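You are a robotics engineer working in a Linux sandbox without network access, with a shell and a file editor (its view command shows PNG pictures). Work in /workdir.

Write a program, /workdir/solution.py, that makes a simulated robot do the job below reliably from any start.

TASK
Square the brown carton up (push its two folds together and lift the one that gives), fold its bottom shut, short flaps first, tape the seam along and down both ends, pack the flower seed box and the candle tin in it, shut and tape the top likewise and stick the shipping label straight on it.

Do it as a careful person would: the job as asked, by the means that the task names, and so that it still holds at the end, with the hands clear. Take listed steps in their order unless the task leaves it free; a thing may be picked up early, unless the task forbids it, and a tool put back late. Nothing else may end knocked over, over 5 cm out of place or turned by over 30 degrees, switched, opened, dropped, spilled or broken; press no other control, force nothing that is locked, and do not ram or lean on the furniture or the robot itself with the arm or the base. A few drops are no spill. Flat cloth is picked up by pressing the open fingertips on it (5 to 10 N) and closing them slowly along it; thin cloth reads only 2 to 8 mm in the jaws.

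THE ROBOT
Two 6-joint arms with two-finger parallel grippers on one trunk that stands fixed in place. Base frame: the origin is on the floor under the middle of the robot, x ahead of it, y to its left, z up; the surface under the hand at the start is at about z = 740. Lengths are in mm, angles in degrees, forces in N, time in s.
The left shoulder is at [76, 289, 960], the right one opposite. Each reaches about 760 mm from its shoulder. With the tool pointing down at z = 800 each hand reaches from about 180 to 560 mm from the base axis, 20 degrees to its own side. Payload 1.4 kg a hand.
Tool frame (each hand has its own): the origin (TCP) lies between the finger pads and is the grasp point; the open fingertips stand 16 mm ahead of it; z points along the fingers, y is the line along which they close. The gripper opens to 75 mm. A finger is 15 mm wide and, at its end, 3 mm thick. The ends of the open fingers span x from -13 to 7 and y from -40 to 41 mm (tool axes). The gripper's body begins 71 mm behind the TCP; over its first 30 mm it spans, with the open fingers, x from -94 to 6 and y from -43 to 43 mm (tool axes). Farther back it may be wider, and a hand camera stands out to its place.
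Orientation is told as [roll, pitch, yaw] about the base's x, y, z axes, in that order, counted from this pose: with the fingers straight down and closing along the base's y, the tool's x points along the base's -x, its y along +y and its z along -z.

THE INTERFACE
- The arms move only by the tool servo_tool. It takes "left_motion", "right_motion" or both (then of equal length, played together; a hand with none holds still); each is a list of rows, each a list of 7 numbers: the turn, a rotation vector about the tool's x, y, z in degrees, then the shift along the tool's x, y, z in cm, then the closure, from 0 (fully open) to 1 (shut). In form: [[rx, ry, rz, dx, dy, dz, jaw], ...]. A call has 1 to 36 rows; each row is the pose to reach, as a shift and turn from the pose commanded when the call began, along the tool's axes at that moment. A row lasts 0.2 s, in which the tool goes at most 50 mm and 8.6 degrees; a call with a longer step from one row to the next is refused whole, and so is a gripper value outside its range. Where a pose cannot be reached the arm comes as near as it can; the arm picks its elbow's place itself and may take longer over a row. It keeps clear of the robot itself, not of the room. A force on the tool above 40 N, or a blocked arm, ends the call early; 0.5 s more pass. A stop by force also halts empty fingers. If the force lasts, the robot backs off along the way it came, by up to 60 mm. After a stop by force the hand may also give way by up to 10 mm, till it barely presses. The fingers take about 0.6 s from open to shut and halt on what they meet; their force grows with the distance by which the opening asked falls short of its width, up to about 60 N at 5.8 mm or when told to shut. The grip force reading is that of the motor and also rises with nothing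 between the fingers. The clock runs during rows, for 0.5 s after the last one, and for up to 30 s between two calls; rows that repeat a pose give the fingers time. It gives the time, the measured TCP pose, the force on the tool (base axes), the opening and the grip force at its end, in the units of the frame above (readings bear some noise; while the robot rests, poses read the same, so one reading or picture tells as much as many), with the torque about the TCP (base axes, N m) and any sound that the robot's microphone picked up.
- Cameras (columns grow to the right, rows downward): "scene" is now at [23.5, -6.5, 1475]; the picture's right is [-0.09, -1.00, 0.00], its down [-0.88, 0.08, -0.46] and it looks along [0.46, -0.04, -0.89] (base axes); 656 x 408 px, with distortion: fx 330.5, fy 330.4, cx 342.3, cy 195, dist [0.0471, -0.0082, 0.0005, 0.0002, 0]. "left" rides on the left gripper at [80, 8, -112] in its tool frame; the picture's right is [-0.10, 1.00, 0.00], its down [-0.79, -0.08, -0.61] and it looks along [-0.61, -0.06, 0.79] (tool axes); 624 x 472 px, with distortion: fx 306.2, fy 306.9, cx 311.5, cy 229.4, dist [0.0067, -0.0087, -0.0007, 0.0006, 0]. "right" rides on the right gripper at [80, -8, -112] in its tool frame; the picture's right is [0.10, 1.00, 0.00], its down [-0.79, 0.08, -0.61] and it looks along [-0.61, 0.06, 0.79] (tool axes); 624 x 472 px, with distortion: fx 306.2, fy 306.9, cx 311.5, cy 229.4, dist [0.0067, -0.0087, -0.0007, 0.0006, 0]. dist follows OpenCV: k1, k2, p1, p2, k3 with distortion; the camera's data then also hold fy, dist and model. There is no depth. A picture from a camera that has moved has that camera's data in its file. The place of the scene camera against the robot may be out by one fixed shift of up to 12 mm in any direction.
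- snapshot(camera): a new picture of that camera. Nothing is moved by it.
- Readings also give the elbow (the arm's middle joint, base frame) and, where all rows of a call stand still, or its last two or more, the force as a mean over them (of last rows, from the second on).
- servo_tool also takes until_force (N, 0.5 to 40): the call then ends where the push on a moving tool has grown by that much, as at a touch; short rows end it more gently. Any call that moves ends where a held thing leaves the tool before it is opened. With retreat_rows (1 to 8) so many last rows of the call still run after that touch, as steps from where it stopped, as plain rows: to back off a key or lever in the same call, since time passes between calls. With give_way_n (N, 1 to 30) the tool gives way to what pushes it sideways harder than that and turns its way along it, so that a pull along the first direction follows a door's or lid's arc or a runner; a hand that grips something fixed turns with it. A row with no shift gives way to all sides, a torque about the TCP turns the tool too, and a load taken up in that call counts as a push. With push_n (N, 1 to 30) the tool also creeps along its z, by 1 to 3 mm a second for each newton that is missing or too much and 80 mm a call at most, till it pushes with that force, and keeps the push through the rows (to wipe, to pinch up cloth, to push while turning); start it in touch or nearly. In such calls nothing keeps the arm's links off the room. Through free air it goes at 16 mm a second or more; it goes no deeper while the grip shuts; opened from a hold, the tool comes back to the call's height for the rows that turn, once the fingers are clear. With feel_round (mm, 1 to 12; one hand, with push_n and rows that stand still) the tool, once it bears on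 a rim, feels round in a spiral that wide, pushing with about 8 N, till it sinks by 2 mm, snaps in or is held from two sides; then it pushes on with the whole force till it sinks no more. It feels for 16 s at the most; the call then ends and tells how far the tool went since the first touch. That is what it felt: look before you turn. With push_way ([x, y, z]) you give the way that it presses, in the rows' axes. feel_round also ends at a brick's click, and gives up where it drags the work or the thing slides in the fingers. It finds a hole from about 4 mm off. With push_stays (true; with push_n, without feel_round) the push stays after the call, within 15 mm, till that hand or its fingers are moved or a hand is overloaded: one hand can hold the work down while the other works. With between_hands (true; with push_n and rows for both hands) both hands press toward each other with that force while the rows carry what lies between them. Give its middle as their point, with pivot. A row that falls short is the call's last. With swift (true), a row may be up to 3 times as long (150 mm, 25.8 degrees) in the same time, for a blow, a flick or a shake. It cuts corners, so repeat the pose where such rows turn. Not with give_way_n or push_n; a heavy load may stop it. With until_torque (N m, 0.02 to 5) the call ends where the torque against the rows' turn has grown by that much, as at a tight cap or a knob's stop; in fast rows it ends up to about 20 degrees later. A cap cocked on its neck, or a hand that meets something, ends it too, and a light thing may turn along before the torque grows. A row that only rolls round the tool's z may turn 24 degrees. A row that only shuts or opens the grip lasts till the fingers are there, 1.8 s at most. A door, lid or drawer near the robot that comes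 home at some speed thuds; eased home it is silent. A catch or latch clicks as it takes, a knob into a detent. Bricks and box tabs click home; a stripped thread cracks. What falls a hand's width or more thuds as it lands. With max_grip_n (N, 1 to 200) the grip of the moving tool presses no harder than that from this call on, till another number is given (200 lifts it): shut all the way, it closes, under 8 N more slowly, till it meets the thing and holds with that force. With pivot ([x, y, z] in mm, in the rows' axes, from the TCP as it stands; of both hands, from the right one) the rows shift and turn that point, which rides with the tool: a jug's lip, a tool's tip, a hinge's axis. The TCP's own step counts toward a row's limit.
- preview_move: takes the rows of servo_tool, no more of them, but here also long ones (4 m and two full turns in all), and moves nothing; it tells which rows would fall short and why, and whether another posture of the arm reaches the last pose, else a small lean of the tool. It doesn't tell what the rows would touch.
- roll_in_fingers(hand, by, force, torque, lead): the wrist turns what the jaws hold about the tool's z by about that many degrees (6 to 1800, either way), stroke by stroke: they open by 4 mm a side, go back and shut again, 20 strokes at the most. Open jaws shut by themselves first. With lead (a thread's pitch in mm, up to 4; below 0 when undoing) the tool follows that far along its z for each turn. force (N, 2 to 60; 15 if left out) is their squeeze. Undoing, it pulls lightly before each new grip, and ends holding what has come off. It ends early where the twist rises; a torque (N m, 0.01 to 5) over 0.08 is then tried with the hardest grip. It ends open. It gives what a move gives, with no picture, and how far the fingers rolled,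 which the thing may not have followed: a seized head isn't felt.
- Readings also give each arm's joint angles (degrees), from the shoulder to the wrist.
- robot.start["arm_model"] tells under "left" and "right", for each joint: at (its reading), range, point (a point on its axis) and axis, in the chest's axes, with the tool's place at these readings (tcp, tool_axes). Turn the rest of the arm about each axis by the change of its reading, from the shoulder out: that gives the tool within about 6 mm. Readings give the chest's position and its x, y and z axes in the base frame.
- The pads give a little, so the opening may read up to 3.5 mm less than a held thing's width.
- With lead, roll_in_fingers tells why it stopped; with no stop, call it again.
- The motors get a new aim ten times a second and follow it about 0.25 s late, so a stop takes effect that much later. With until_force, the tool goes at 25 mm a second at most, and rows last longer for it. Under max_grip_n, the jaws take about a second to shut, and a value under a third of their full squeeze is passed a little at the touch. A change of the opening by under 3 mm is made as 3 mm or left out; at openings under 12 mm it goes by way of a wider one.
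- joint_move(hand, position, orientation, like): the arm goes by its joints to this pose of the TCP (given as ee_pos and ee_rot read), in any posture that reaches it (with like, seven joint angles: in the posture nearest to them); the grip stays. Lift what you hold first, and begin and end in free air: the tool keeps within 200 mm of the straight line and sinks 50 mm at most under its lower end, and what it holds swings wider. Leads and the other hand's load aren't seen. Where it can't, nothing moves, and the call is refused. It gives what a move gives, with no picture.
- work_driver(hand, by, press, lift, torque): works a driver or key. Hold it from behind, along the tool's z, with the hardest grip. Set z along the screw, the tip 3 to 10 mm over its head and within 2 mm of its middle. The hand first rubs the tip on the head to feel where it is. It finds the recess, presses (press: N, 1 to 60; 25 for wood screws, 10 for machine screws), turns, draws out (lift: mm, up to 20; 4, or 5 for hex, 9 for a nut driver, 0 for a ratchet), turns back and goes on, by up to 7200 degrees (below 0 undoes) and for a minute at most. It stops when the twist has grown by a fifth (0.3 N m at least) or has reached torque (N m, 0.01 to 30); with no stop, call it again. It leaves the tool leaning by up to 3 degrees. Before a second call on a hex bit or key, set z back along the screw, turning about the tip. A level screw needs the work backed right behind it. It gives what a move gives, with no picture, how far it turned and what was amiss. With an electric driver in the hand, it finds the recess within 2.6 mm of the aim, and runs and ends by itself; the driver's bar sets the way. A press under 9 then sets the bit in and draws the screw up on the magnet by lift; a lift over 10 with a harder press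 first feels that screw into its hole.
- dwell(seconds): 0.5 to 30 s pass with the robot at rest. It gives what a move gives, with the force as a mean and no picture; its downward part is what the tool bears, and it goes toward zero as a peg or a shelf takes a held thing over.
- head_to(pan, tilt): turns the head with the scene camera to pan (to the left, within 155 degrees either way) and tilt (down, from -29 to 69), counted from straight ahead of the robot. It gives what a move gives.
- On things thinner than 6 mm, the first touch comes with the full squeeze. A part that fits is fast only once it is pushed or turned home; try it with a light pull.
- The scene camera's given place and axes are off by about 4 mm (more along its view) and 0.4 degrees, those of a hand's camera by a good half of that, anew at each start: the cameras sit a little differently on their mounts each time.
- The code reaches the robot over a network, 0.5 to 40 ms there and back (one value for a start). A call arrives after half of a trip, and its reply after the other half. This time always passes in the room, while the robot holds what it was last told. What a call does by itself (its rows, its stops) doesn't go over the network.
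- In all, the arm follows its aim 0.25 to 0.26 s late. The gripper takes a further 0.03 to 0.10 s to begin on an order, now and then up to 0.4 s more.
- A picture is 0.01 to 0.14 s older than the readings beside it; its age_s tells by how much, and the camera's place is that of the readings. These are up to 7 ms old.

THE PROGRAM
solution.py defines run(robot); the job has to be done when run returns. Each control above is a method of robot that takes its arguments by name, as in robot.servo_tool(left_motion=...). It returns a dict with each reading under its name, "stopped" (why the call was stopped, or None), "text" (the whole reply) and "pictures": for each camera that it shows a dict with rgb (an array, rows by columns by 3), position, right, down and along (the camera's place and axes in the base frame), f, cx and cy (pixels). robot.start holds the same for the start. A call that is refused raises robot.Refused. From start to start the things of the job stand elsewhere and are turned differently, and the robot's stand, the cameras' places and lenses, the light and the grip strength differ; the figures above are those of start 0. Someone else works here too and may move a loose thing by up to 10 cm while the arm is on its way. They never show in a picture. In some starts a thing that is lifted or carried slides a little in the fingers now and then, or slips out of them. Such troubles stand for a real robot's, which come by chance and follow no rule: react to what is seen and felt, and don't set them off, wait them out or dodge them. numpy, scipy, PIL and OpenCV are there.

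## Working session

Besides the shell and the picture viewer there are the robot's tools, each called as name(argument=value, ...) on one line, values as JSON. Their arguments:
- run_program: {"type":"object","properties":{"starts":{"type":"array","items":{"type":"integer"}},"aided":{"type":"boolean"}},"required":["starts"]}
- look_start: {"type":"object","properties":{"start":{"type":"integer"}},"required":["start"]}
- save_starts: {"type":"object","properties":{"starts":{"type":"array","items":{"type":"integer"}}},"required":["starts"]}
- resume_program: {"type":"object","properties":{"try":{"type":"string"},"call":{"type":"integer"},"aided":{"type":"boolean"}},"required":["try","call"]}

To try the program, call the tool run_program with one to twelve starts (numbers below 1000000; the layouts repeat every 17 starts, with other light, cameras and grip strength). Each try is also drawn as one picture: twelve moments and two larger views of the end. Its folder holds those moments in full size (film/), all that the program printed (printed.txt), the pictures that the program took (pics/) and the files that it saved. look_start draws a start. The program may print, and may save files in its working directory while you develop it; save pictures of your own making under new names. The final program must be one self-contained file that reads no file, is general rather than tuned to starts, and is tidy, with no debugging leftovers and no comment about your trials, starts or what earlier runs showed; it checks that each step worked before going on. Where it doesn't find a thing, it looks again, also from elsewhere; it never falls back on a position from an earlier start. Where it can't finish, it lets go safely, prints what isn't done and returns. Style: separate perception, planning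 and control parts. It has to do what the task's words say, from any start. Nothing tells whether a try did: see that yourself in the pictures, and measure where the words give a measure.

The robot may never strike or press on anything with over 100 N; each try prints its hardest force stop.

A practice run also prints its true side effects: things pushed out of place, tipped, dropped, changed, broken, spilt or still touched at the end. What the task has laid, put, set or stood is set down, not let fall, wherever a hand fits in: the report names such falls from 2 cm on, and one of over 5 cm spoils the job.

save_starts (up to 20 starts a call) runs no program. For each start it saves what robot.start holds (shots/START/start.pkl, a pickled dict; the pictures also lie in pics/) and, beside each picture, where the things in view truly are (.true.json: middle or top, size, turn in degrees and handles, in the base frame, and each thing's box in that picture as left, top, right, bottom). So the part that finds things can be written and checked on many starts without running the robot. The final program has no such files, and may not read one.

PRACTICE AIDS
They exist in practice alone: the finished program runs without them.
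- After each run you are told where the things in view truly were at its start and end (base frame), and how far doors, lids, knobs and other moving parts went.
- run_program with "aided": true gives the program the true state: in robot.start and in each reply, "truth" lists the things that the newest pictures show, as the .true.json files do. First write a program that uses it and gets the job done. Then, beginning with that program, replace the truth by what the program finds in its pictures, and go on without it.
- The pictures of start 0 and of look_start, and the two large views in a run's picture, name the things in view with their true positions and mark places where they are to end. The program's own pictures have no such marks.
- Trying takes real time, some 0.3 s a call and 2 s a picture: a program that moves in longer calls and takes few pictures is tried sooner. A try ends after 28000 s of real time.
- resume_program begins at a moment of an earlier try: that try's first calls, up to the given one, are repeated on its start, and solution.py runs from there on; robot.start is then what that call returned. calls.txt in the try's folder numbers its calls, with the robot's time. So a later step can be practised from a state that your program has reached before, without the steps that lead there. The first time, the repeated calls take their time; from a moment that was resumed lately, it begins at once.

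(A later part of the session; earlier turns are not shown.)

View /workdir/tmp/end139.png

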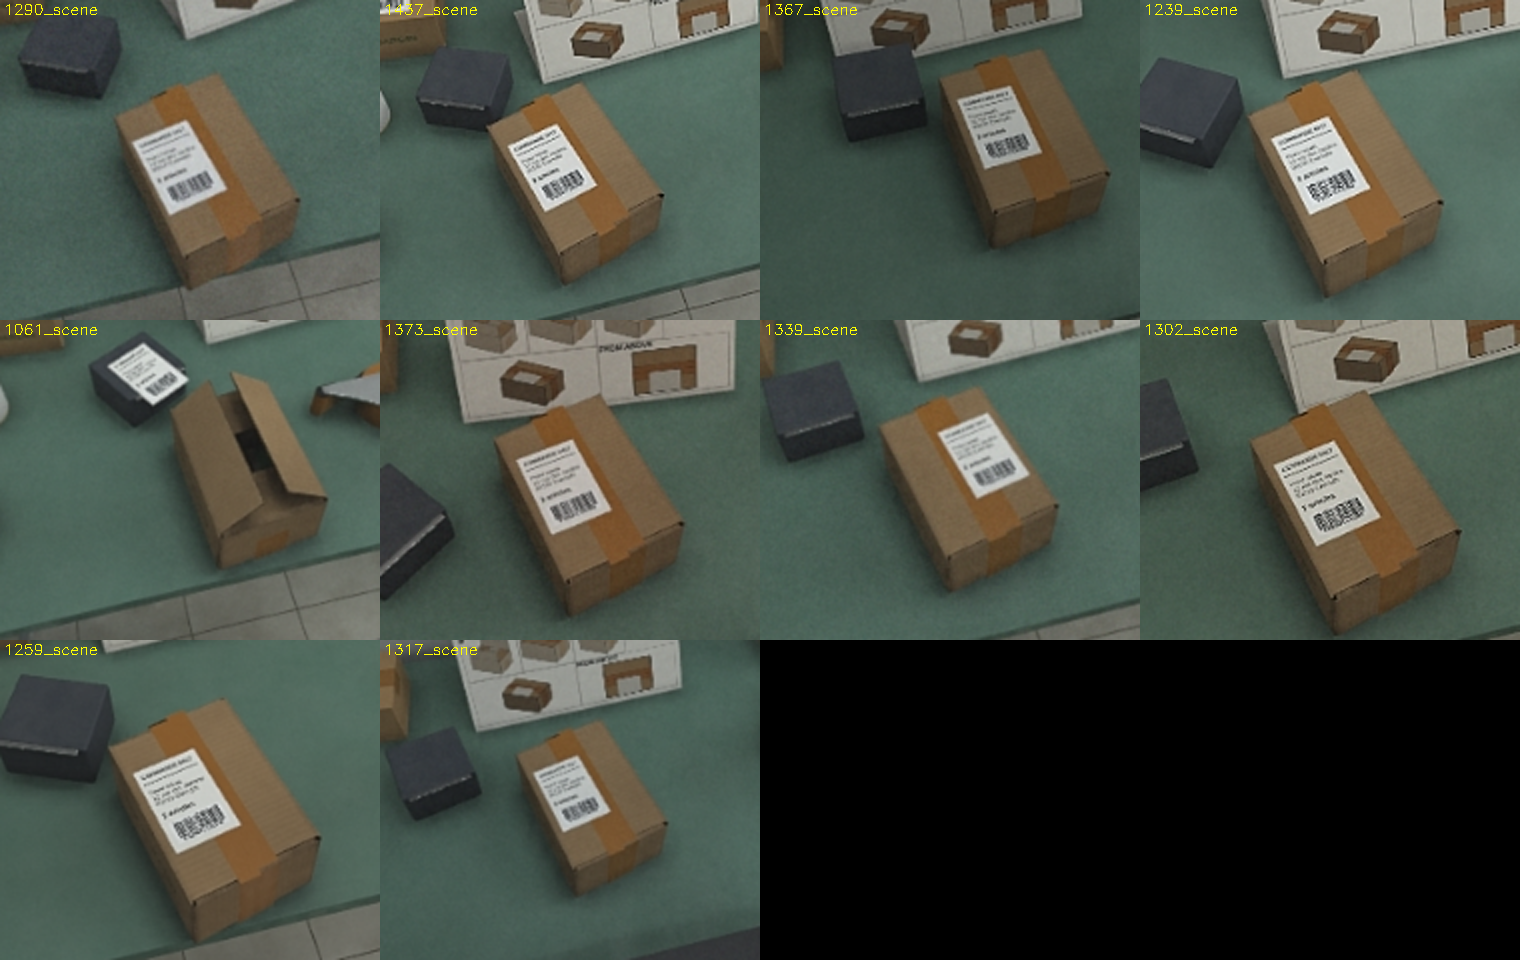

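```bash
cd /workdir && grep -n -i "flip" src_ctx18/*.py src/*.py | cut -c1-190; grep -n "def flip_gun" -A45 src_ctx18/e_job.py | cut -c1-170; grep -n -i "gun\|HANDLE\|ROLLER" src/[a-c]_*.py | cut -c1-190
```

```text
src_ctx18/b_perception.py:193:def flipped_gun_shape():
src_ctx18/b_perception.py:364:    """The tape gun; its one other parameter tells whether it is flipped."""
src_ctx18/b_perception.py:367:    other = search(view, flipped_gun_shape, [frame @ shift(97, 16.5, 0) for frame in handles])
src_ctx18/c_planning.py:418:FLIP_PLACE, FLIP_GRIP = on_table(400, -490, 149), pose((-120, -16.5, 25), dipped(180, 70))
src_ctx18/c_planning.py:419:FLIP_WAY = [FLIP_PLACE @ pose((x, -16.5, z), dipped(180, pitch)) for x, z, pitch in (
src_ctx18/e_job.py:777:    def flip_gun(self):
src_ctx18/e_job.py:778:        """Lifts the flipped gun by the end of its handle till it hangs, and lays it down on its other side."""
src_ctx18/e_job.py:779:        self.grip_gun('right', FLIP_GRIP, flipped_gun_shape)
src_ctx18/e_job.py:780:        self.rig.move(dict(right=FLIP_WAY), 12, 3)
src_ctx18/e_job.py:782:        self.rig.move(dict(right=shift(0, 0, 80) @ FLIP_WAY[-1]), 20)
src_ctx18/e_job.py:787:        self.gun, (flipped,) = seen.frame, seen.extra
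src_ctx18/e_job.py:790:        if flipped:
src_ctx18/e_job.py:791:            self.flip_gun() if apart(self.gun, FLIP_PLACE) < 35 else self.drag_gun(FLIP_PLACE, flipped_gun_shape)
src/b_perception.py:193:def flipped_gun_shape():
src/b_perception.py:372:    """The tape gun; its one other parameter tells whether it is flipped."""
src/b_perception.py:375:    other = search(view, flipped_gun_shape, [frame @ shift(97, 16.5, 0) for frame in handles])
src/e_job.py:798:        self.gun, (flipped,) = seen.frame, seen.extra
src/e_job.py:799:        if flipped:
777:    def flip_gun(self):
778-        """Lifts the flipped gun by the end of its handle till it hangs, and lays it down on its other side."""
779-        self.grip_gun('right', FLIP_GRIP, flipped_gun_shape)
780-        self.rig.move(dict(right=FLIP_WAY), 12, 3)
781-        self.rig.jaws('right', 55)
782-        self.rig.move(dict(right=shift(0, 0, 80) @ FLIP_WAY[-1]), 20)
783-
784-    def right_gun(self):
785-        """Tells whether the gun lies so that it can be taken for taping; if not, drags it toward that or turns it over."""
786-        seen = self.find('tape gun', find_gun)
787-        self.gun, (flipped,) = seen.frame, seen.extra
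788-        if self.gun_home is None:
789-            self.gun_home = self.handy_near(self.gun)
790-        if flipped:
791-            self.flip_gun() if apart(self.gun, FLIP_PLACE) < 35 else self.drag_gun(FLIP_PLACE, flipped_gun_shape)
792-            return False
793-        handy = self.gun_ease(self.gun) > min(self.gun_ease(self.gun_home) - 3, 10) - np.clip(self.drags - 1, 0, 2) * 2
794-        if handy and self.gun[1, 3] < max(self.places.bottom_along[1, 3] - 220, self.gun_home[1, 3] + 25):
795-            self.drags = 0
796-            return True
797-        self.drags += 1
798-        self.drag_gun(self.gun_home, gun_shape)
799-        return False
800-
801-    def fetch_gun(self):
802-        """Tells whether the gun is ready to be taken. Where it is hidden or hemmed in, the carton makes room."""
803-        try:
804-            return self.right_gun()
805-        except (NotSeen, OutOfReach):
806-            if self.relocate(self.places.aside):
807-                raise
808-            return False
809-
810-    def grip_gun(self, hand, grip, shape):
811-        rig, in_view = self.rig, shape if grip[0, 2] > 0 else handle_shape
812-        self.gun = self.reach_for(hand, 'tape gun', in_view, self.gun, OVER_GUN @ grip, grip, 55)
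813-        rig.settle(hand, tries=1)
814-        if not 12 < rig.grip(hand, 18) < 36:
815-            raise Trouble('the tape gun is not between the fingers')
816-
817-    def take_gun(self):
818-        rig = self.rig
819-        self.grip_gun('right', GUN_GRIP, gun_shape)
820-        rig.grip('right', 200)
821-        self.holding['right'] = None, GUN_GRIP
822-        back = inv(GUN_GRIP)
src/b_perception.py:6:ROLLER = vec(141, -51, 28)
src/b_perception.py:182:def gun_shape():
src/b_perception.py:183:    """The tape gun on its side, x from the handle to the roller."""
src/b_perception.py:184:    handle, roll = corners((-153, -27, 16), (-25, -6, 42)), cylinder(39, 8, 54.5, 5, 53)
src/b_perception.py:185:    return dict(thing=[handle, roll, cylinder(*ROLLER[:2], 12, 2, 54)], card=[roll],
src/b_perception.py:186:                green=[handle, cylinder(39, 8, 33, 53, 54)])
src/b_perception.py:189:def handle_shape():
src/b_perception.py:190:    return {kind: gun_shape()[kind][:1] for kind in ('thing', 'green')}
src/b_perception.py:193:def flipped_gun_shape():
src/b_perception.py:194:    """The tape gun turned over about its handle, so that its side plate is on top."""
src/b_perception.py:195:    handle, roll, roller = (apply(pose((0, -33, 56), rx(180)), solid) for solid in gun_shape()['thing'])
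src/b_perception.py:197:    return dict(thing=[handle, roll, roller, plate], green=[handle.clip(max=(-42, 99, 99))], grey=[plate], card=[roll[roll[:, 1] < -70]])
src/b_perception.py:280:    """As refine, but keeps what a shape does not tell: the turn of the round tin, the place along a handle."""
src/b_perception.py:283:    seen.frame = frame @ pose((0 if shape is handle_shape else x, y, 0), rz(0 if shape is tin_shape else yaw))
src/b_perception.py:371:def find_gun(view):
src/b_perception.py:372:    """The tape gun; its one other parameter tells whether it is flipped."""
src/b_perception.py:373:    cores, handles = (around(view.blobs('green', height, 35), 6, 6, range(-180, 180, 6)) for height in (54, 35))
src/b_perception.py:374:    seen = search(view, gun_shape, [frame @ shift(-39, -8, 0) for frame in cores])
src/b_perception.py:375:    other = search(view, flipped_gun_shape, [frame @ shift(97, 16.5, 0) for frame in handles])
src/b_perception.py:405:def find_roller(view, empty, gun):
src/b_perception.py:406:    """How far the upright gun's roller is from where that frame puts it, or None; empty is the same view without it."""
src/b_perception.py:408:    roller = apply(gun, ROLLER)
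src/b_perception.py:409:    sight = pose(roller, aim(roller - view.T[:3, 3], gun[:3, 2]))
src/b_perception.py:410:    end, band, roll = (apply(inv(sight) @ gun, solid)
src/b_perception.py:411:                       for solid in (cylinder(*ROLLER[:2], 12, 5, 53), cylinder(115, -15, 1, 5, 53), *gun_shape()['card']))
src/b_perception.py:417:    return found[:3, 3] - roller if refine(view, lambda: tape, whole).quality > 0.18 and apart(found, sight) < 38 else None
src/c_planning.py:95:def gun_blocks(frame):
src/c_planning.py:419:GUN_GRIP = pose((-52, -16.5, 22), dipped(0, 55))
src/c_planning.py:420:OVER_GUN = shift(-18, 0, 78)
src/c_planning.py:421:HANDLE_GRIPS = np.array([pose((x, -16.5, 24 + abs(roll) / 6), rx(roll) @ dipped(heading, pitch)) for roll in (0, 10, -10, 22, -22, 34, -34)
src/c_planning.py:423:GUN_BALLS = np.array([(x, -16.5, 29, 18) for x in (-140, -115, -90)] + [(105, -30, 29, 32), (141, -51, 15, 16), (141, -51, 43, 16)]
src/c_planning.py:432:GUN_IN_HAND = np.vstack([hand_balls(21), carried_balls(GUN_GRIP, GUN_BALLS)])
src/c_planning.py:435:def gun_pose(carton, grip, x, z, slope, y=0.0):
src/c_planning.py:436:    """The gun upright in the plane of the seam, its roller at (x, y, z) and its handle sloping up toward the robot.
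src/c_planning.py:439:    return carton @ pose(vec(x, y, z) - R @ ROLLER, R) @ grip
src/c_planning.py:443:    """The grip that explains a roller which is that far to the side, by a small shift and a turn in the fingers."""
src/c_planning.py:445:    turn = pose((0, 0, 0), ry(-math.degrees((aside - slide) / (ROLLER[0] - grip[0, 3]))))
src/c_planning.py:476:    return dict(right=[gun_pose(carton, GUN_GRIP, x, top + z, slope) for x, z, slope in right],
src/c_planning.py:595:            return [('left', poses['left'], hand_balls(OPENING)), ('right', poses['right'], GUN_IN_HAND)]
```

View /workdir/runs/139_start192/film.png

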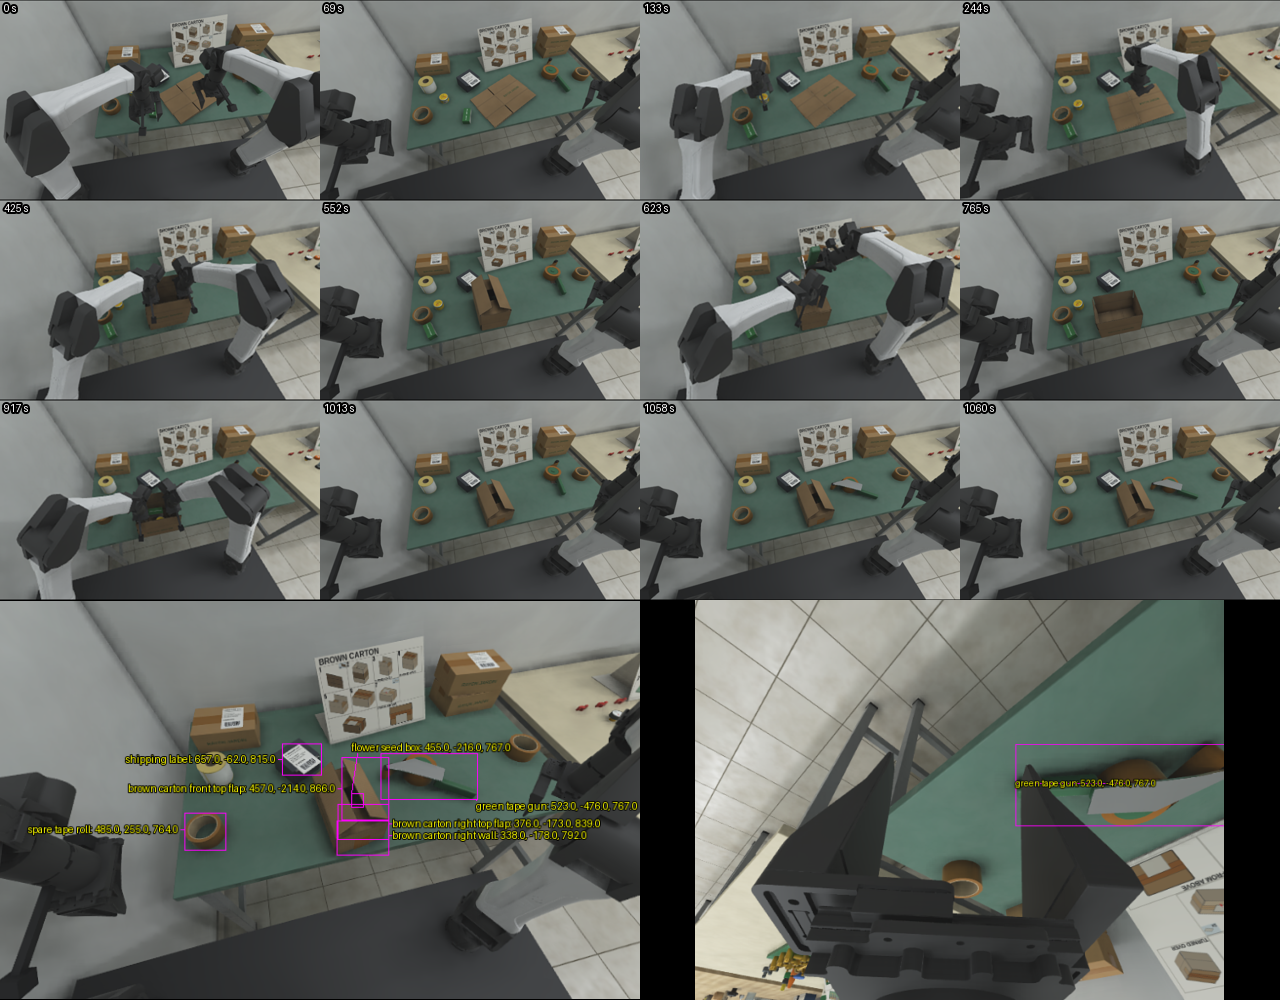

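```bash
cd /workdir && ls -d runs/13[1-3]*; sed -n 416,422p src_ctx18/c_planning.py; for d in runs/13[1-3]*; do echo == $d; cat $d/printed.txt | head -5 | cut -c1-200; done; head -60 runs/133*/log.txt | cut -c1-170; ls -v runs/133*/pics | grep png | tr '\n' ' '; cat dev/x_drop.py; sed -n 415,450p src/c_planning.py
```

```text
runs/131_start164
runs/132_start164
runs/133_start164
                     + [(39 + 30 * sincos(a)[0], 8 + 30 * sincos(a)[1], 29, 34) for a in range(0, 360, 60)], float)

FLIP_PLACE, FLIP_GRIP = on_table(400, -490, 149), pose((-120, -16.5, 25), dipped(180, 70))
FLIP_WAY = [FLIP_PLACE @ pose((x, -16.5, z), dipped(180, pitch)) for x, z, pitch in (
    (-130, 150, 60), (-150, 285, 50), (-170, 300, 35), (-145, 268, 38), (-85, 258, 45), (-25, 232, 50), (35, 185, 55), (85, 105, 60),
    (103, 26, 65))]

== runs/131_start164
[10:484] out 0.35 from 498,-329,883 tilt 31 -> ('498,-314,769', -13, 0)
out 0.45 from 537,-289,931 tilt 47 -> None
trouble: the tape gun is not to be seen
trouble: the tape gun is not to be seen
trouble: the tape gun is not to be seen
== runs/132_start164
[10:484] trouble: the tape gun has been moved
trouble: the tape gun has been moved
trouble: the tape gun has been moved
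trouble: the tape gun has been moved
trouble: the tape gun has been moved
== runs/133_start164
[10:484] trouble: the tape gun is not to be seen
trouble: the tape gun is not to be seen
trouble: the tape gun is not to be seen
trouble: the tape gun is not to be seen
trouble: the tape gun is not to be seen
484 559s == step 10 tape the bottom
485 559s find carton [ 427.9 -138.9    0.4] [89. 79. 47. 54.] q0.89
485 559s find tape gun [ 570.9 -599.5   12.5] [0.] q0.70
485 559s find tape gun [ 570.9 -599.5   12.5] [0.] q0.70
487 564s held_up -1,4,-7
493 567s approach right tape gun [ 574.9 -596.    12.8]
507 578s grip right 22.2 17.1 1,-1,3
511 581s insist 1N 3/0,2,3
519 589s held_up 1,1,2
520 589s find tape gun [ 536.9 -584.5   37.6] [0.] q0.71
522 594s held_up 1,0,-1
524 595s approach right tape gun [ 536.5 -584.    36.7]
538 605s grip right 32.4 14.6 -2,2,-1
548 616s insist 1N 2/1,-2,1
556 624s held_up 1,1,0
557 624s find tape gun [ 404.2 -485.3  146.2] [0.] q0.65
559 627s held_up -3,1,1
563 629s approach right tape gun [ 405.5 -483.4  145. ]
575 638s grip right 21.8 16.7 2,-2,4
581 654s HEARD thud
583 656s messed
585 658s held_up -2,-1,2
597 671s held_up 1,0,3
604 674s   refit q0.89 d1
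618 692s held_up 1,-2,0
628 700s !! trouble: the tape gun is not to be seen
638 708s !! trouble: the tape gun is not to be seen
648 717s !! trouble: the tape gun is not to be seen
658 725s !! trouble: the tape gun is not to be seen
668 733s !! trouble: the tape gun is not to be seen
668 733s !! not done: tape the bottom
526_scene.png 527_scene.png 535_right.png 541_right.png 563_scene.png 567_right.png 573_right.png 601_scene.png 607_right.png 613_right.png 631_scene.png 633_scene.png 635_scene.png 637_scene.png 639_scene.png 649_scene.png 664_scene.png 666_scene.png 668_scene.png 670_scene.png 672_scene.png 674_scene.png 676_scene.png 678_scene.png 680_scene.png 682_scene.png 684_scene.png 686_scene.png 688_scene.png 690_scene.png 692_scene.png 694_scene.png 696_scene.png 698_scene.png 700_scene.png 702_scene.png 704_scene.png 706_scene.png 708_scene.png 710_scene.png 712_scene.png def drop_test(self, upright=False):
    rig = self.rig
    self.observe('upright' if upright else 'inverted'); carton = facing(self.carton.frame, 0); top = SHUT_TOP[upright]
    for kind, share in DROPS:
        if not self.attempt(self.fetch_gun): return True
        self.observe(self.state); carton = facing(self.carton.frame, 0)
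        self.take_gun(); self.carry_gun(self.gun_way())
        arm = rig.right
        if kind == 'out':
            rows = rows_along(arm.model, np.array([arm.model.ik(arm.goal), arm.model.ik(gun_pose(carton, GUN_GRIP, 150, top + 25, 62))]), 25, 5)
        else:
            roller = inv(GUN_GRIP) @ shift(*ROLLER)
            beside = on_table(400, carton[1, 3] - 200, 0) @ shift(*ROLLER + (top + 25) * Z)
            rows = [T @ inv(roller) for T in line(gun_pose(carton, GUN_GRIP, -150, top + 35, 56) @ roller, beside, 25, 5)]
            rig.move(dict(right=rows[-1]), 25); rig.play(dict(right=rows[::-1]))
        n = int(share * len(rows)); arm.gripping = False
        rig.play(dict(right=rows[:n + 3]), dict(right=[0] * n + [25] * 3)); rig.dwell(1.5)
        self.release('right', OPENING)
        G = rows[n] @ inv(GUN_GRIP)
        self.withdraw(); TRUTH.pop('green tape gun', None); v = self.overview()
        t = TRUTH.get('green tape gun')
        cv2.imwrite(f'drop_{kind}{share}.png', v.rgb[..., ::-1])
        print(kind, share, 'from', ints(apply(G, (0, 0, 28))), 'tilt', round(np.degrees(np.arccos(G[2, 2]))), '->', t and (ints(t['centre']), round(t['yaw']), t.get('tilt')))
    self.attempt(self.fetch_gun)
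    return True
Job.tape_end = Job.turn_over = drop_test


TUMBLE = ((-88, 115, 35), (-88, 140, 38), (-88, 180, 48), (-88, 220, 62), (-80, 245, 75), (-20, 235, 80), (25, 210, 80), (25, 197, 80))

GUN_GRIP = pose((-52, -16.5, 22), dipped(0, 55))
OVER_GUN = shift(-18, 0, 78)
HANDLE_GRIPS = np.array([pose((x, -16.5, 24 + abs(roll) / 6), rx(roll) @ dipped(heading, pitch)) for roll in (0, 10, -10, 22, -22, 34, -34)
                         for x, heading, pitch in [*product((-60, -95, -130), (0,), (55, 70, 40, 85)), (-115, 180, 70), (-115, 180, 85)]])
GUN_BALLS = np.array([(x, -16.5, 29, 18) for x in (-140, -115, -90)] + [(105, -30, 29, 32), (141, -51, 15, 16), (141, -51, 43, 16)]
                     + [(39 + 30 * sincos(a)[0], 8 + 30 * sincos(a)[1], 29, 34) for a in range(0, 360, 60)], float)


def carried_balls(grip, balls):
    """Balls given in a thing's frame, in the frame of the tool that holds it with this grip."""
    return np.c_[apply(inv(grip), balls[:, :3]), balls[:, 3]]


GUN_IN_HAND = np.vstack([hand_balls(21), carried_balls(GUN_GRIP, GUN_BALLS)])


def gun_pose(carton, grip, x, z, slope, y=0.0):
    """The gun upright in the plane of the seam, its roller at (x, y, z) and its handle sloping up toward the robot.
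    At its steepest it is swung a little, so that its side plate clears the carton's edge."""
    R = rz(-0.75 * max(slope - FAR_SLOPE, 0)) @ ry(slope) @ rx(90)
    return carton @ pose(vec(x, y, z) - R @ ROLLER, R) @ grip


def slid_grip(grip, aside):
    """The grip that explains a roller which is that far to the side, by a small shift and a turn in the fingers."""
    slide = np.clip(aside / 2, -6, 6)
    turn = pose((0, 0, 0), ry(-math.degrees((aside - slide) / (ROLLER[0] - grip[0, 3]))))
    return inv(shift(*grip[:3, 3] + slide * Z) @ turn @ shift(*-grip[:3, 3])) @ grip


def straddle_pose(carton, hold, x, y, z):
    """The open left hand with a fingertip on each long flap; a hold is a place on the seam, a heading and a pitch."""
```

```bash
cd /workdir && cat src/a_geometry.py; cat src/d_control.py
```

```text
"""Makes up a flat carton, packs it, tapes it shut and labels it, with two arms.

The parts: geometry, perception, planning, control, and the job itself. Lengths are in mm, angles in
degrees, forces in N. A frame or pose is a 4 x 4 matrix in the robot's base frame.
"""
import copy
import math
import re
from collections import deque
from contextlib import suppress
from functools import cached_property
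from itertools import product

import cv2
import numpy as np
from scipy import ndimage
from scipy.optimize import least_squares, minimize
from scipy.spatial.transform import Rotation

# ======================================================================================== geometry

TABLE = 740.0
HANDS = ('left', 'right')
SIDE = dict(left=1, right=-1)
OTHER = dict(left='right', right='left')
OPENING = 75.0
X, Y, Z = np.eye(3)
BASE = np.eye(4)


class Trouble(Exception):
    """A step did not go as it should."""


class NotSeen(Trouble):
    """A thing was not found in any picture."""


def vec(*a):
    return np.array(a, float)


def unit(v):
    v = np.asarray(v, float)
    return v / np.linalg.norm(v)


def sincos(a):
    return math.sin(math.radians(a)), math.cos(math.radians(a))


def wrap(a, period=360):
    return (a + period / 2) % period - period / 2


def rotv(v):
    """Rotation matrix of a rotation vector."""
    return cv2.Rodrigues(np.radians(np.asarray(v, float)))[0]


def logr(R):
    """Rotation vector of a rotation matrix."""
    return np.degrees(Rotation.from_matrix(R).as_rotvec())


def rx(a):
    return rotv([a, 0, 0])


def ry(a):
    return rotv([0, a, 0])


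def rz(a):
    return rotv([0, 0, a])


def pose(p, R):
    T = np.eye(4)
    T[:3, :3] = R
    T[:3, 3] = p
    return T


def inv(T):
    return pose(-T[:3, :3].T @ T[:3, 3], T[:3, :3].T)


def apply(T, points):
    return np.asarray(points, float) @ T[:3, :3].T + T[:3, 3]


def shift(x, y, z):
    return pose([x, y, z], np.eye(3))


def spin(yaw):
    return pose([0, 0, 0], rz(yaw))


def on_table(x, y, yaw):
    return pose([x, y, TABLE], rz(yaw))


def yaw_of(T):
    return math.degrees(math.atan2(T[1, 0], T[0, 0]))


def place_of(T):
    return vec(T[0, 3], T[1, 3], yaw_of(T))


def facing(T, yaw, period=180):
    """The frame of a symmetric thing, turned so that it heads as nearly as it can along yaw."""
    return T @ spin(wrap(yaw_of(T) - yaw, period) + yaw - yaw_of(T))


def apart(A, B, reach=100.0):
    """How far two frames differ, a turn counted by what it does at that reach."""
    return np.linalg.norm(A[:3, 3] - B[:3, 3]) + reach * np.linalg.norm(A[:3, :3] - B[:3, :3]) / math.sqrt(2)


def nudge(T, six):
    return T @ pose(six[:3], rotv(six[3:]))


def difference(A, B):
    """The shift and the turn that nudge A to B."""
    step = inv(A) @ B
    return np.r_[step[:3, 3], logr(step[:3, :3])]


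def from_rpy(r):
    return rz(r[2]) @ ry(r[1]) @ rx(r[0]) @ np.diag([-1.0, 1.0, -1.0])


def to_rpy(R):
    return Rotation.from_matrix(R @ np.diag([-1.0, 1.0, -1.0])).as_euler('xyz', degrees=True)


def aim(z, x_hint):
    """Tool axes with the fingers along z and the camera's side toward x_hint."""
    z = unit(z)
    x = unit(np.asarray(x_hint, float) - z * np.dot(x_hint, z))
    return np.column_stack([x, np.cross(z, x), z])


def blend(A, B, s):
    R = A[:3, :3] @ rotv(s * logr(A[:3, :3].T @ B[:3, :3]))
    return pose(A[:3, 3] + s * (B[:3, 3] - A[:3, 3]), R)


def line(A, B, step=40.0, turn=7.0, rows=0):
    """Poses from A (left out) to B, one for each row."""
    n = max(1, rows, math.ceil(np.linalg.norm(B[:3, 3] - A[:3, 3]) / step),
            math.ceil(np.linalg.norm(logr(A[:3, :3].T @ B[:3, :3])) / turn))
    return [blend(A, B, (i + 1) / n) for i in range(n)]


def corners(low, high):
    return np.array(list(product(*zip(low, high))), float)


def cylinder(x, y, radius, low, high):
    a = np.radians(np.arange(0, 360, 15))
    return np.vstack([np.c_[x + radius * np.cos(a), y + radius * np.sin(a), np.full(24, z)] for z in (low, high)])


class ArmModel:
    """Forward and closed-form inverse kinematics of one arm, in the base frame."""
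    USED = [0, 1, 3, 4, 5, 6]
    HOME = vec(0, 0, 90, 0, 90, 0)

    def __init__(self, model, chest):
        at = np.array(model['at'], float)[self.USED]
        self.lo, self.hi = np.array(model['range'], float)[self.USED].T
        T = np.eye(4)
        points, axes = [], []
        for i, d in zip(self.USED, self.HOME - at):
            p, a = np.array(model['point'][i]) + chest, unit(model['axis'][i])
            points.append(T[:3, :3] @ p + T[:3, 3])
            axes.append(np.round(T[:3, :3] @ a))
            T = T @ pose(p - rotv(a * d) @ p, rotv(a * d))
        tcp = T[:3, :3] @ (np.array(model['tcp']) + chest) + T[:3, 3]
        self.sign = vec(axes[0][2], 1, 1, 1, axes[4][2], axes[5][0])
        self.foot = vec(points[0][0], points[0][1], points[1][2])
        self.shoulder = points[1][0] - points[0][0]
        self.upper = points[2][2] - points[1][2]
        fore = points[3] - points[2]
        self.fore, self.crank = math.hypot(fore[0], fore[2]), math.atan2(fore[2], fore[0])
        self.link = points[4][0] - points[3][0]
        self.tip = vec(points[5][2] - tcp[2], 0, tcp[0] - points[4][0])

    def chain(self, q):
        """Tool poses and the shoulder, elbow, wrist and hand joints for joint angles (..., 6)."""
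        a1, a2, a3, a4, a5, a6 = np.moveaxis(np.radians(np.asarray(q, float) - self.HOME) * self.sign, -1, 0)
        zero = np.zeros_like(a1)
        out = np.stack([np.cos(a1), np.sin(a1), zero], -1)
        side = np.stack([-np.sin(a1), np.cos(a1), zero], -1)

        def dip(a):
            return out * np.cos(a)[..., None] - vec(0, 0, 1) * np.sin(a)[..., None]

        shoulder = self.foot + self.shoulder * out
        elbow = shoulder + self.upper * dip(a2 - math.pi / 2)
        wrist = elbow + self.fore * dip(a2 + a3 - self.crank)
        ahead, under = dip(a2 + a3 + a4), dip(a2 + a3 + a4 + math.pi / 2)
        hand = wrist + self.link * ahead
        z = ahead * np.cos(a5)[..., None] + side * np.sin(a5)[..., None]
        x = under * np.cos(a6)[..., None] + np.cross(z, under) * np.sin(a6)[..., None]
        T = np.zeros(np.shape(a1) + (4, 4))
        T[..., :3, :] = np.stack([x, np.cross(z, x), z, hand + self.tip[0] * x + self.tip[2] * z], -1)
        T[..., 3, 3] = 1
        return T, np.stack([shoulder, elbow, wrist, hand], -2)

    def fk(self, q):
        return self.chain(q)[0]

    def ik(self, T):
        """Joint angles for tool poses (..., 4, 4); an arm too short shows as an elbow angle below range."""
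        T = np.asarray(T, float)
        x, z = T[..., :3, 0], T[..., :3, 2]
        hand = T[..., :3, 3] - self.tip[0] * x - self.tip[2] * z - self.foot
        a1 = np.arctan2(hand[..., 1], hand[..., 0])
        c, s = np.cos(a1), np.sin(a1)
        a5 = np.arcsin(np.clip(z[..., 1] * c - z[..., 0] * s, -1, 1))
        pitch = np.arctan2(-z[..., 2], z[..., 0] * c + z[..., 1] * s)
        r = np.hypot(hand[..., 0], hand[..., 1]) - self.shoulder - self.link * np.cos(pitch)
        h = hand[..., 2] + self.link * np.sin(pitch)
        cos = (r * r + h * h - self.upper ** 2 - self.fore ** 2) / (2 * self.upper * self.fore)
        bend = np.arccos(np.clip(cos, -1, 1)) - np.maximum(cos - 1, 0)
        a2 = np.arctan2(r, h) - np.arctan2(self.fore * np.sin(bend), self.upper + self.fore * np.cos(bend))
        a3 = bend - math.pi / 2 + self.crank
        under = np.stack([-np.sin(pitch) * c, -np.sin(pitch) * s, -np.cos(pitch)], -1)
        a6 = np.arctan2((x * np.cross(z, under)).sum(-1), (x * under).sum(-1))
        return np.degrees(np.stack([a1, a2, a3, pitch - a2 - a3, a5, a6], -1)) * self.sign + self.HOME

    def jacobian(self, q, at=(0, 0, 0)):
        """Millimetres that a point of the tool goes for each degree of each joint (6, 3)."""
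        T = self.fk(q + np.vstack([np.zeros(6), 0.01 * np.eye(6)]))
        p = T[:, :3, 3] + T[:, :3, :3] @ np.asarray(at, float)
        return 100 * (p[1:] - p[0])

    def torques(self, q, force, at=(0, 0, 0)):
        """Joint torques (N m) that make a point of the tool push with this force."""
        return self.jacobian(q, at) @ np.asarray(force, float) / (1000 * math.radians(1))

    def bent(self, q):
        """Nearly the same pose with the elbow kept from going straight, where it may turn over."""
        return q + max(24 - q[2], 0) * vec(0, -0.5, 1, -0.5, 0, 0)

    def margin(self, q):
        return np.minimum(q - self.lo, self.hi - q).min(-1)

    def changed(self, move, extra):
        """The same arm with its foot moved and a longer tool."""
        other = copy.copy(self)
        other.foot, other.tip = self.foot + move, self.tip + extra * Z
        return other


# ========================================================================================= control

class OutOfReach(Trouble):
    """A move was not made because an arm would have fallen short."""


class Arm:
    """State of one arm: what was commanded, what is read, and the calibration between them."""
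    FRICTION = vec(0.2, 0.6, 0.6, 0.35, 0.35, 0.4)
    STIFFNESS = np.radians(vec(80, 80, 80, 10, 10, 10))

    def __init__(self, name, start):
        self.name = name
        self.model = self.told = ArmModel(start['arm_model'][name], np.array(start['chest position']))
        self.offset, self.trim = np.zeros(6), np.zeros(6)
        self.carry()
        self.update(start)
        self.forget()
        self.gap, self.gripping = self.width, False

    def update(self, reply):
        self.reading = pose(reply[f'{self.name}_ee_pos'], from_rpy(reply[f'{self.name}_ee_rot']))
        self.width = float(reply[f'{self.name}_grip_width'])

    def calibrate(self, calibration):
        self.model, self.offset, _ = calibration.arm(self.name, calibration.x)
        self.goal = self.pose

    def carry(self, balls=NOTHING, load=(0, 0, 0, 0), point=(0, 0, 14)):
        """Tells the shape and the weight (place, N) of what the tool holds, and the point with which it pushes."""
        self.carried, self.load, self.point = balls, vec(*load), vec(*point)

    def forget(self):
        self.command, self.goal, self.lead, self.push = self.reading, self.pose, np.zeros(6), np.zeros(3)

    def learn(self):
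        """Takes what the joints lack of their goals into the trim."""
        error = self.model.ik(self.goal) - self.q
        self.trim = np.clip(self.trim + 0.8 * error, -3, 3)
        self.lead = np.clip(self.lead + 1.5 * error, -self.FRICTION, self.FRICTION)

    def needed_push(self, way, most):
        """The push, mainly along a way, that would bring the tool's point to its goal against a steady resistance."""
        J = self.model.jacobian(self.q, self.point)
        compliance = J.T @ (J / self.STIFFNESS[:, None]) / (1000 * math.radians(1))
        force = self.push + 0.8 * np.linalg.solve(compliance, self.lag)
        aside = force - force @ way * way
        along = self.push @ way + 0.8 * self.lag @ way / (way @ compliance @ way)
        return np.clip(along, 0, most) * way + aside * 3.5 / max(np.linalg.norm(aside), 3.5)

    @property
    def lag(self):
        return apply(self.goal, self.point) - apply(self.pose, self.point)

    @property
    def q(self):
        return self.told.ik(self.reading) + self.offset

    @property
    def pose(self):
        return self.model.fk(self.q)

    def as_obstacle(self):
        return OtherArm(self.model, self.q, self.width, self.carried)

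    def commands(self, path, push):
        """What to command so that the tool truly follows the path, against its friction and a growing push."""
        before, out = self.model.ik(self.goal), []
        for q, force in zip(self.model.ik(np.array(path)), np.linspace(self.push, push, len(path) + 1)[1:]):
            self.lead = np.clip(self.lead + 3 * (q - before), -self.FRICTION, self.FRICTION)
            before = q
            torques = self.model.torques(q, force, self.point) + self.model.torques(q, self.load[3] * Z, self.load[:3])
            out.append(self.told.bent(q - self.offset + self.lead + self.trim + torques / self.STIFFNESS))
        self.goal, self.push = path[-1], np.array(push, float)
        return list(self.told.fk(np.clip(out, self.told.lo + 1, self.told.hi - 1)))


class Rig:
    """Moves both arms along paths of true poses, and takes pictures."""

    def __init__(self, robot):
        self.robot = robot
        self.arm = {hand: Arm(hand, robot.start) for hand in HANDS}
        self.left, self.right = self.arm['left'], self.arm['right']
        self.calibration = Calibration({hand: arm.told for hand, arm in self.arm.items()})
        self.sounds = []

    def take(self, reply):
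        self.sounds += str(reply.get('heard') or '').replace(',', ' ').split()
        for arm in self.arm.values():
            arm.update(reply)
        return reply

    def dwell(self, seconds):
        self.take(self.robot.dwell(seconds=seconds))

    def come_to_rest(self):
        for _ in range(5):
            before = [arm.reading for arm in self.arm.values()]
            self.dwell(0.5)
            if all(apart(T, arm.reading) < 0.8 for T, arm in zip(before, self.arm.values())):
                break

    def held_up(self, hand, by):
        """Tells whether a hand stays that far from its goal, also when it has stopped swinging."""
        if np.linalg.norm(self.arm[hand].lag) > by:
            self.come_to_rest()
        return np.linalg.norm(self.arm[hand].lag) > by

    def look(self, camera='scene', with_loads=False):
        """Takes a picture and blanks the arms in it, and what they carry unless that is to be seen."""
        if camera in HANDS or with_loads:
            self.come_to_rest()
        picture = self.robot.snapshot(camera=camera)['pictures'][camera]
        view = View(picture, camera, self.arm[camera].reading if camera in HANDS else None)
        view.T = self.calibration.camera(view)
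        for hand, arm in self.arm.items():
            view.hide(arm_solids(arm.model, arm.q, arm.width, NOTHING if with_loads else arm.carried, hand == camera))
        return view

    def send(self, commands, gaps, strict=False, **options):
        """Plays commanded poses. A strict move is left out if it would fall short."""
        before, rows = {hand: self.arm[hand].command for hand in commands}, []
        for i in range(len(next(iter(commands.values())))):
            parts = max(len(line(before[hand], path[i], 49, 8.4)) for hand, path in commands.items())
            rows += [{hand: (blend(before[hand], path[i], (k + 1) / parts), gaps[hand][i]) for hand, path in commands.items()}
                     for k in range(parts)]
            before = {hand: path[i] for hand, path in commands.items()}
        for first in range(0, len(rows), 36):
            chunk = rows[first:first + 36]
            motions = {f'{hand}_motion': [self.row(hand, *row[hand]) for row in chunk] for hand in commands}
            forecast = self.robot.preview_move(**motions)['text']
            if strict and 'fall short' in forecast:
                for hand in commands:
                    self.arm[hand].goal = self.arm[hand].pose
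                raise OutOfReach('an arm has no free way')
            for hand in commands:
                self.arm[hand].command, self.arm[hand].gap = chunk[-1][hand]
            reply = self.take(self.robot.servo_tool(**motions, **options))
            stopped = str(reply['stopped'] or '')
            let_go = re.search(r'row (\d+) \((\w+) hand\): the held thing left', stopped)
            harmless = not stopped or let_go and not self.arm[let_go[2]].gripping
            if let_go:
                self.arm[let_go[2]].gripping = False
            for hand in commands:
                if stopped or f'{hand} hand would fall short' in forecast or f'{hand} hand out of reach' in reply['text']:
                    self.resync(hand, harmless)
            if not harmless:
                raise Trouble(stopped.split(';')[0])
            if stopped:
                rest = rows[first + int(let_go[1]) - 1:]
                return self.send(*[{hand: [row[hand][i] for row in rest] for hand in commands} for i in (0, 1)], **options)

    def row(self, hand, command, gap):
        step = inv(self.arm[hand].command) @ command
        return [float(x) for x in (*logr(step[:3, :3]), *step[:3, 3] / 10, np.clip(1 - gap / OPENING, 0, 1))]

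    def resync(self, hand, keep_goal):
        """Makes the commanded pose known again after a move that did not end as told."""
        arm = self.arm[hand]
        goal, push = arm.goal, arm.push
        arm.forget()
        try:
            self.take(self.robot.joint_move(hand=hand, position=arm.command[:3, 3].tolist(),
                                            orientation=to_rpy(arm.command[:3, :3]).tolist()))
        except self.robot.Refused:
            pass
        if keep_goal:
            arm.goal, arm.push = goal, push

    def play(self, paths, gaps=None, push=None, **options):
        """Follows one true pose a row with each hand."""
        n = max(len(path) for path in paths.values())
        commands, opening = {}, {}
        for hand, path in paths.items():
            arm = self.arm[hand]
            commands[hand] = arm.commands(list(path) + [path[-1]] * (n - len(path)), (push or {}).get(hand, arm.push))
            opening[hand] = np.broadcast_to((gaps or {}).get(hand, arm.gap), n)
        self.send(commands, opening, **options)

    def move(self, goals, step=40.0, turn=7.0, rows=0, gaps=None, push=None):
        """Straight lines to a pose, or through a list of poses, for each hand."""
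        paths = {}
        for hand, stops in goals.items():
            before, paths[hand] = self.arm[hand].goal, []
            for T in stops if isinstance(stops, list) else [stops]:
                paths[hand] += line(before, T, step, turn, rows)
                before = T
        self.play(paths, gaps, push)

    def press(self, rows=3, **forces):
        """Changes the hands' pushes where they stand."""
        self.play({hand: [self.arm[hand].goal] * rows for hand in forces}, push=forces)

    def travel(self, hand, goal, obstacles, gap=None, gentle=False):
        """Goes to a pose through free air."""
        arm = self.arm[hand]
        gap = arm.gap if gap is None else gap
        balls = np.vstack([hand_balls(max(gap, arm.width)), arm.carried])
        obstacles = [*obstacles, *BODY, self.arm[OTHER[hand]].as_obstacle()]
        for margin in (25, 45, 70):
            way, miss = find_route(arm, arm.model.ik(arm.goal), arm.model.ik(goal), balls, obstacles, margin)
            if miss > margin:
                break
            try:
                rows = rows_along(arm.model, way, *((25, 5) if gentle else (40, 7)))
                self.play({hand: rows}, {hand: gap}, {hand: 0 * Z}, strict=True)
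            except OutOfReach:
                continue
            if self.held_up(hand, 18):
                arm.trim = np.zeros(6)
                self.resync(hand, False)
                self.move({hand: goal}, 10)
            return
        raise OutOfReach(f'the {hand} arm has no free way')

    def settle(self, *hands, tries=3):
        """Trims the commands till the hands are at their goals; for free air only."""
        before = {self.arm[hand]: (self.arm[hand].lag, self.arm[hand].trim) for hand in hands}
        for count in range(tries):
            off = [arm for arm in before if np.linalg.norm(arm.lag) > 1.5]
            if not off:
                break
            for arm in off:
                arm.learn()
            self.play({arm.name: [arm.goal] for arm in off})
            for arm, (lag, trim) in before.items():
                if count and np.linalg.norm(arm.lag) > 12 and arm.lag @ lag > 0.8 * lag @ lag:
                    arm.trim = trim
                    raise Trouble(f'the {arm.name} hand is held up by something')

    def creep(self, hand, path):
        """Follows a way in free air and trims the commands as it goes, so that the joints' friction does not turn round."""
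        for goal in path[:-1]:
            self.play({hand: [goal] * 2})
            self.arm[hand].learn()
        self.play({hand: [path[-1]] * 2})

    def insist(self, ways, most, balanced=dict):
        """Pushes harder along these ways till the hands are at their goals."""
        for _ in range(3):
            if max(np.linalg.norm(self.arm[hand].lag) for hand in ways) > 4:
                self.press(2, **balanced({hand: self.arm[hand].needed_push(way, most) for hand, way in ways.items()}))

    def jaws(self, hand, gap, rows=4, **options):
        self.arm[hand].gripping = False
        self.send({hand: [self.arm[hand].command] * rows}, {hand: [gap] * rows}, **options)

    def grip(self, hand, force):
        self.jaws(hand, 0, 7, max_grip_n=force)
        self.arm[hand].gripping = True
        return self.arm[hand].width
```

```bash
cd /workdir && ls runs/133_start164/film runs/133_start164/*.png; python3 dev/show.py tmp/a.png 3 1 runs/133_start164/pics/601_scene.png:300,120,656,360 runs/133_start164/pics/613_right.png runs/133_start164/pics/631_scene.png:300,120,656,360; sed -n 1,135p src/c_planning.py; grep -n "def dipped" -A4 src/*.py
```

```text
runs/133_start164/film.png

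runs/133_start164/film:
00_559s.png
01_589s.png
02_658s.png
03_663s.png
04_691s.png
05_698s.png
06_703s.png
07_710s.png
08_715s.png
09_722s.png
10_726s.png
11_733s.png
# ======================================================================================== planning

FINGER = ((16, -4, 3), (0, -20, 7), (-18, -40, 13), (-35, -60, 19), (-55, -80, 26), (-72, -90, 28))
NOTHING = np.zeros((0, 4))
SHUT_TOP = {False: LONG_TIP + CLOSED_END, True: 2 * CLOSED_END + 1}


def hand_balls(gap):
    """Balls (x, y, z, radius) in the tool frame that cover the hand."""
    balls = []
    for (z, back, thick), side in product(FINGER, (-1, 1)):
        balls += [(x, side * (gap + thick) / 2, z - 1, 1) for x in np.linspace(back, 6, 2 - back // 35)[1:-1]]
        balls += [(x, side * (gap / 2 + t), z - 1, 1) for x in (back, 6) for t in (0, thick)]
    balls += [(x, y, z, 2) for x in (-92, -44, 4) for y in (-41, 0, 41) for z in (-74, -92)]
    balls += [(-44, 0, z, 33) for z in (-110, -140)]
    balls += [(x, 0, -115, 10) for x in (5, 25, 45, 65)] + [(88, y, -116, 17) for y in (-6, 6)]
    return np.array(balls, float)


def arm_balls(model, q, balls):
    """Centres and radii of the balls that cover a tool and, last, its arm, for joint angles (..., 6)."""
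    T, joints = model.chain(q)
    tool = np.einsum('...ij,nj->...ni', T[..., :3, :3], balls[:, :3]) + T[..., None, :3, 3]
    weights, radii = [], []
    for link, shares, radius in ((0, (0.4, 0.7, 1), 55), (1, (0.25, 0.5, 0.75, 1), 45), (2, (0.5, 1), 42)):
        weights += [np.eye(4)[link] * (1 - s) + np.eye(4)[link + 1] * s for s in shares]
        radii += [radius] * len(shares)
    return np.concatenate([tool, np.array(weights) @ joints], -2), np.r_[balls[:, 3], radii]


def arm_solids(model, q, gap, carried, own):
    """Convex solids that cover what a camera sees of an arm; own tells that it is this hand's camera."""
    T, joints = model.chain(q)
    solids = [np.array([(x, side * (gap / 2 + t), z + 2) for z, back, thick in FINGER for x in (back - 2, 9) for t in (-2, thick + 2)])
              for side in (-1, 1)]
    solids.append(corners((-97, -max(46, gap / 2 + 31), -95), (9, max(46, gap / 2 + 31), -68)))
    if own:
        return [apply(T, solid) for solid in solids]
    solids += [corners((-80, -36, -170), (-8, 36, -92)), corners((0, -24, -134), (106, 24, -98))]
    solids += [corners(ball[:3] - ball[3], ball[:3] + ball[3]) for ball in carried]
    cube = corners((-42,) * 3, (42,) * 3)
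    return [apply(T, solid) for solid in solids] + [np.vstack([a + cube, b + cube]) for a, b in zip(joints, joints[1:])]


class Block:
    """A box-shaped obstacle between two corners given in its frame."""

    def __init__(self, frame, low, high):
        self.back = inv(frame @ shift(*(vec(*low) + vec(*high)) / 2))
        self.half = np.abs(vec(*high) - vec(*low)) / 2

    def distance(self, points):
        d = np.abs(apply(self.back, points)) - self.half
        return np.linalg.norm(np.maximum(d, 0), axis=-1) + np.minimum(d.max(-1), 0)


class OtherArm:
    """An arm as an obstacle for the other one."""

    def __init__(self, model, q, gap, carried):
        balls = [(x, side * (gap / 2 + y), z, r) for side in (-1, 1)
                 for x, y, z, r in ((-3, 2, 4, 14), (-15, 5, -25, 25), (-55, 8, -62, 36), (-15, 8, -65, 32))]
        balls += [(-44, 0, -105, 45), (-44, 0, -140, 36), (20, 0, -115, 14), (50, 0, -115, 14), (88, 0, -116, 25), *carried]
        self.centres, self.radii = arm_balls(model, q, np.array(balls, float))

    def distance(self, points):
        square = (points ** 2).sum(-1)[..., None] - 2 * points @ self.centres.T + (self.centres ** 2).sum(-1)
        return (np.sqrt(np.maximum(square, 0)) - self.radii).min(-1)


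STAND, MAST = BODY = [Block(BASE, (-300, -428, 0), (158, 428, 856)), Block(BASE, (-100, -60, 850), (20, 60, 1550))]
TABLE_TOP = Block(BASE, (150, -1000, 600), (1000, 1000, TABLE))
LOW_THINGS = Block(BASE, (150, -1000, 600), (1000, 1000, TABLE + 85))


def poster_blocks(frame):
    """The leaning poster and the parcels at the back of the table."""
    return [Block(frame @ pose((0, 0, 0), ry(28)), (0, -220, 0), (300, 220, 320)),
            Block(BASE, (frame[0, 3] + 120, -1000, 0), (1200, 1000, TABLE + 200))]


def wall_block(edge):
    """The wall that may stand beyond the table's left edge."""
    return Block(BASE, (-500, edge + 60, 0), (1500, edge + 500, 2000))


def feeder_blocks(frame):
    return [Block(frame, (-33, -60, 0), (85, 60, FEEDER_TOP)), Block(frame, (-57, -38, FEEDER_TOP - 3), (0, 38, FEEDER_TOP + 1))]


def roll_blocks(frame, height=55):
    return [Block(frame @ spin(turn), (-53, -15, 0), (53, 15, height)) for turn in range(0, 180, 30)]


def gun_blocks(frame):
    return [Block(frame, (-153, -27, 0), (-25, -6, 42)), Block(frame, (70, -63, 0), (153, 0, 56)), *roll_blocks(frame @ shift(39, 8, 0))]


def carton_block(frame, height):
    return Block(frame, (-115, -80, 0), (115, 80, height))


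def carton_room(frames, obstacles):
    """How far the standing carton keeps from obstacles in all of these frames."""
    outline = patch((-115, -80), (115, 80))
    points = np.vstack([apply(frame, outline + z * Z) for frame in frames for z in (20, FEEDER_TOP)])
    return min(obstacle.distance(points).min() for obstacle in obstacles)


def self_room(model, q):
    """How far the hand is from where the robot stops it, short of its stand and of its own upper arm."""
    guarded = np.array([(0, 30, 0, 22), (0, -30, 0, 22), (-33, 15, -68, 59), (-33, -15, -68, 59), (85, 0, -114, 20), (-44, 0, -150, 49)])
    centres = arm_balls(model, q, guarded)[0][..., :len(guarded), :]
    joints, shares = model.chain(q)[1], np.linspace(0, 1, 7)[:, None]
    upper = joints[..., :1, :] * (1 - shares) + joints[..., 1:2, :] * shares
    from_arm = np.linalg.norm(centres[..., None, :] - upper[..., None, :, :], axis=-1).min(-1) - 45
    from_foot = np.linalg.norm(np.maximum(centres - model.foot, (-np.inf, -np.inf, 0)), axis=-1) - 54
    return (np.min([STAND.distance(centres), from_arm, from_foot], 0) - guarded[:, 3]).min(-1)


def clearances(arm, q, balls, obstacles):
    """Distance of an arm from the robot itself and from each obstacle (last axis), for joint angles (..., 6)."""
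    centres, radii = arm_balls(arm.model, q, balls)
    return np.stack([self_room(arm.told, q - arm.offset) - 12, *[(o.distance(centres) - radii).min(-1) for o in obstacles]], -1)


def comfort(arm, poses, balls, obstacles):
    """How well an arm takes poses (..., 4, 4): the least of its joints' margin in degrees and its clearance in mm."""
    q = arm.model.ik(poses)
    unstretched = (q[..., 2] - 15) / 3
    return np.min([arm.model.margin(q - arm.offset), unstretched, clearances(arm, q, balls, obstacles).min(-1)], 0)


def best_of(arm, options, costs, gap, obstacles, enough=10.0):
    """Index and comfort of the best among lists of poses; a cost weighs like a degree or mm of comfort."""
src/c_planning.py:194:def dipped(heading, pitch, roll=0.0):
src/c_planning.py-195-    """Tool axes that point along a heading and down by pitch, the camera on the lower side."""
src/c_planning.py-196-    return rz(heading) @ ry(pitch) @ aim(X, -Z) @ rz(roll)
src/c_planning.py-197-
src/c_planning.py-198-
```

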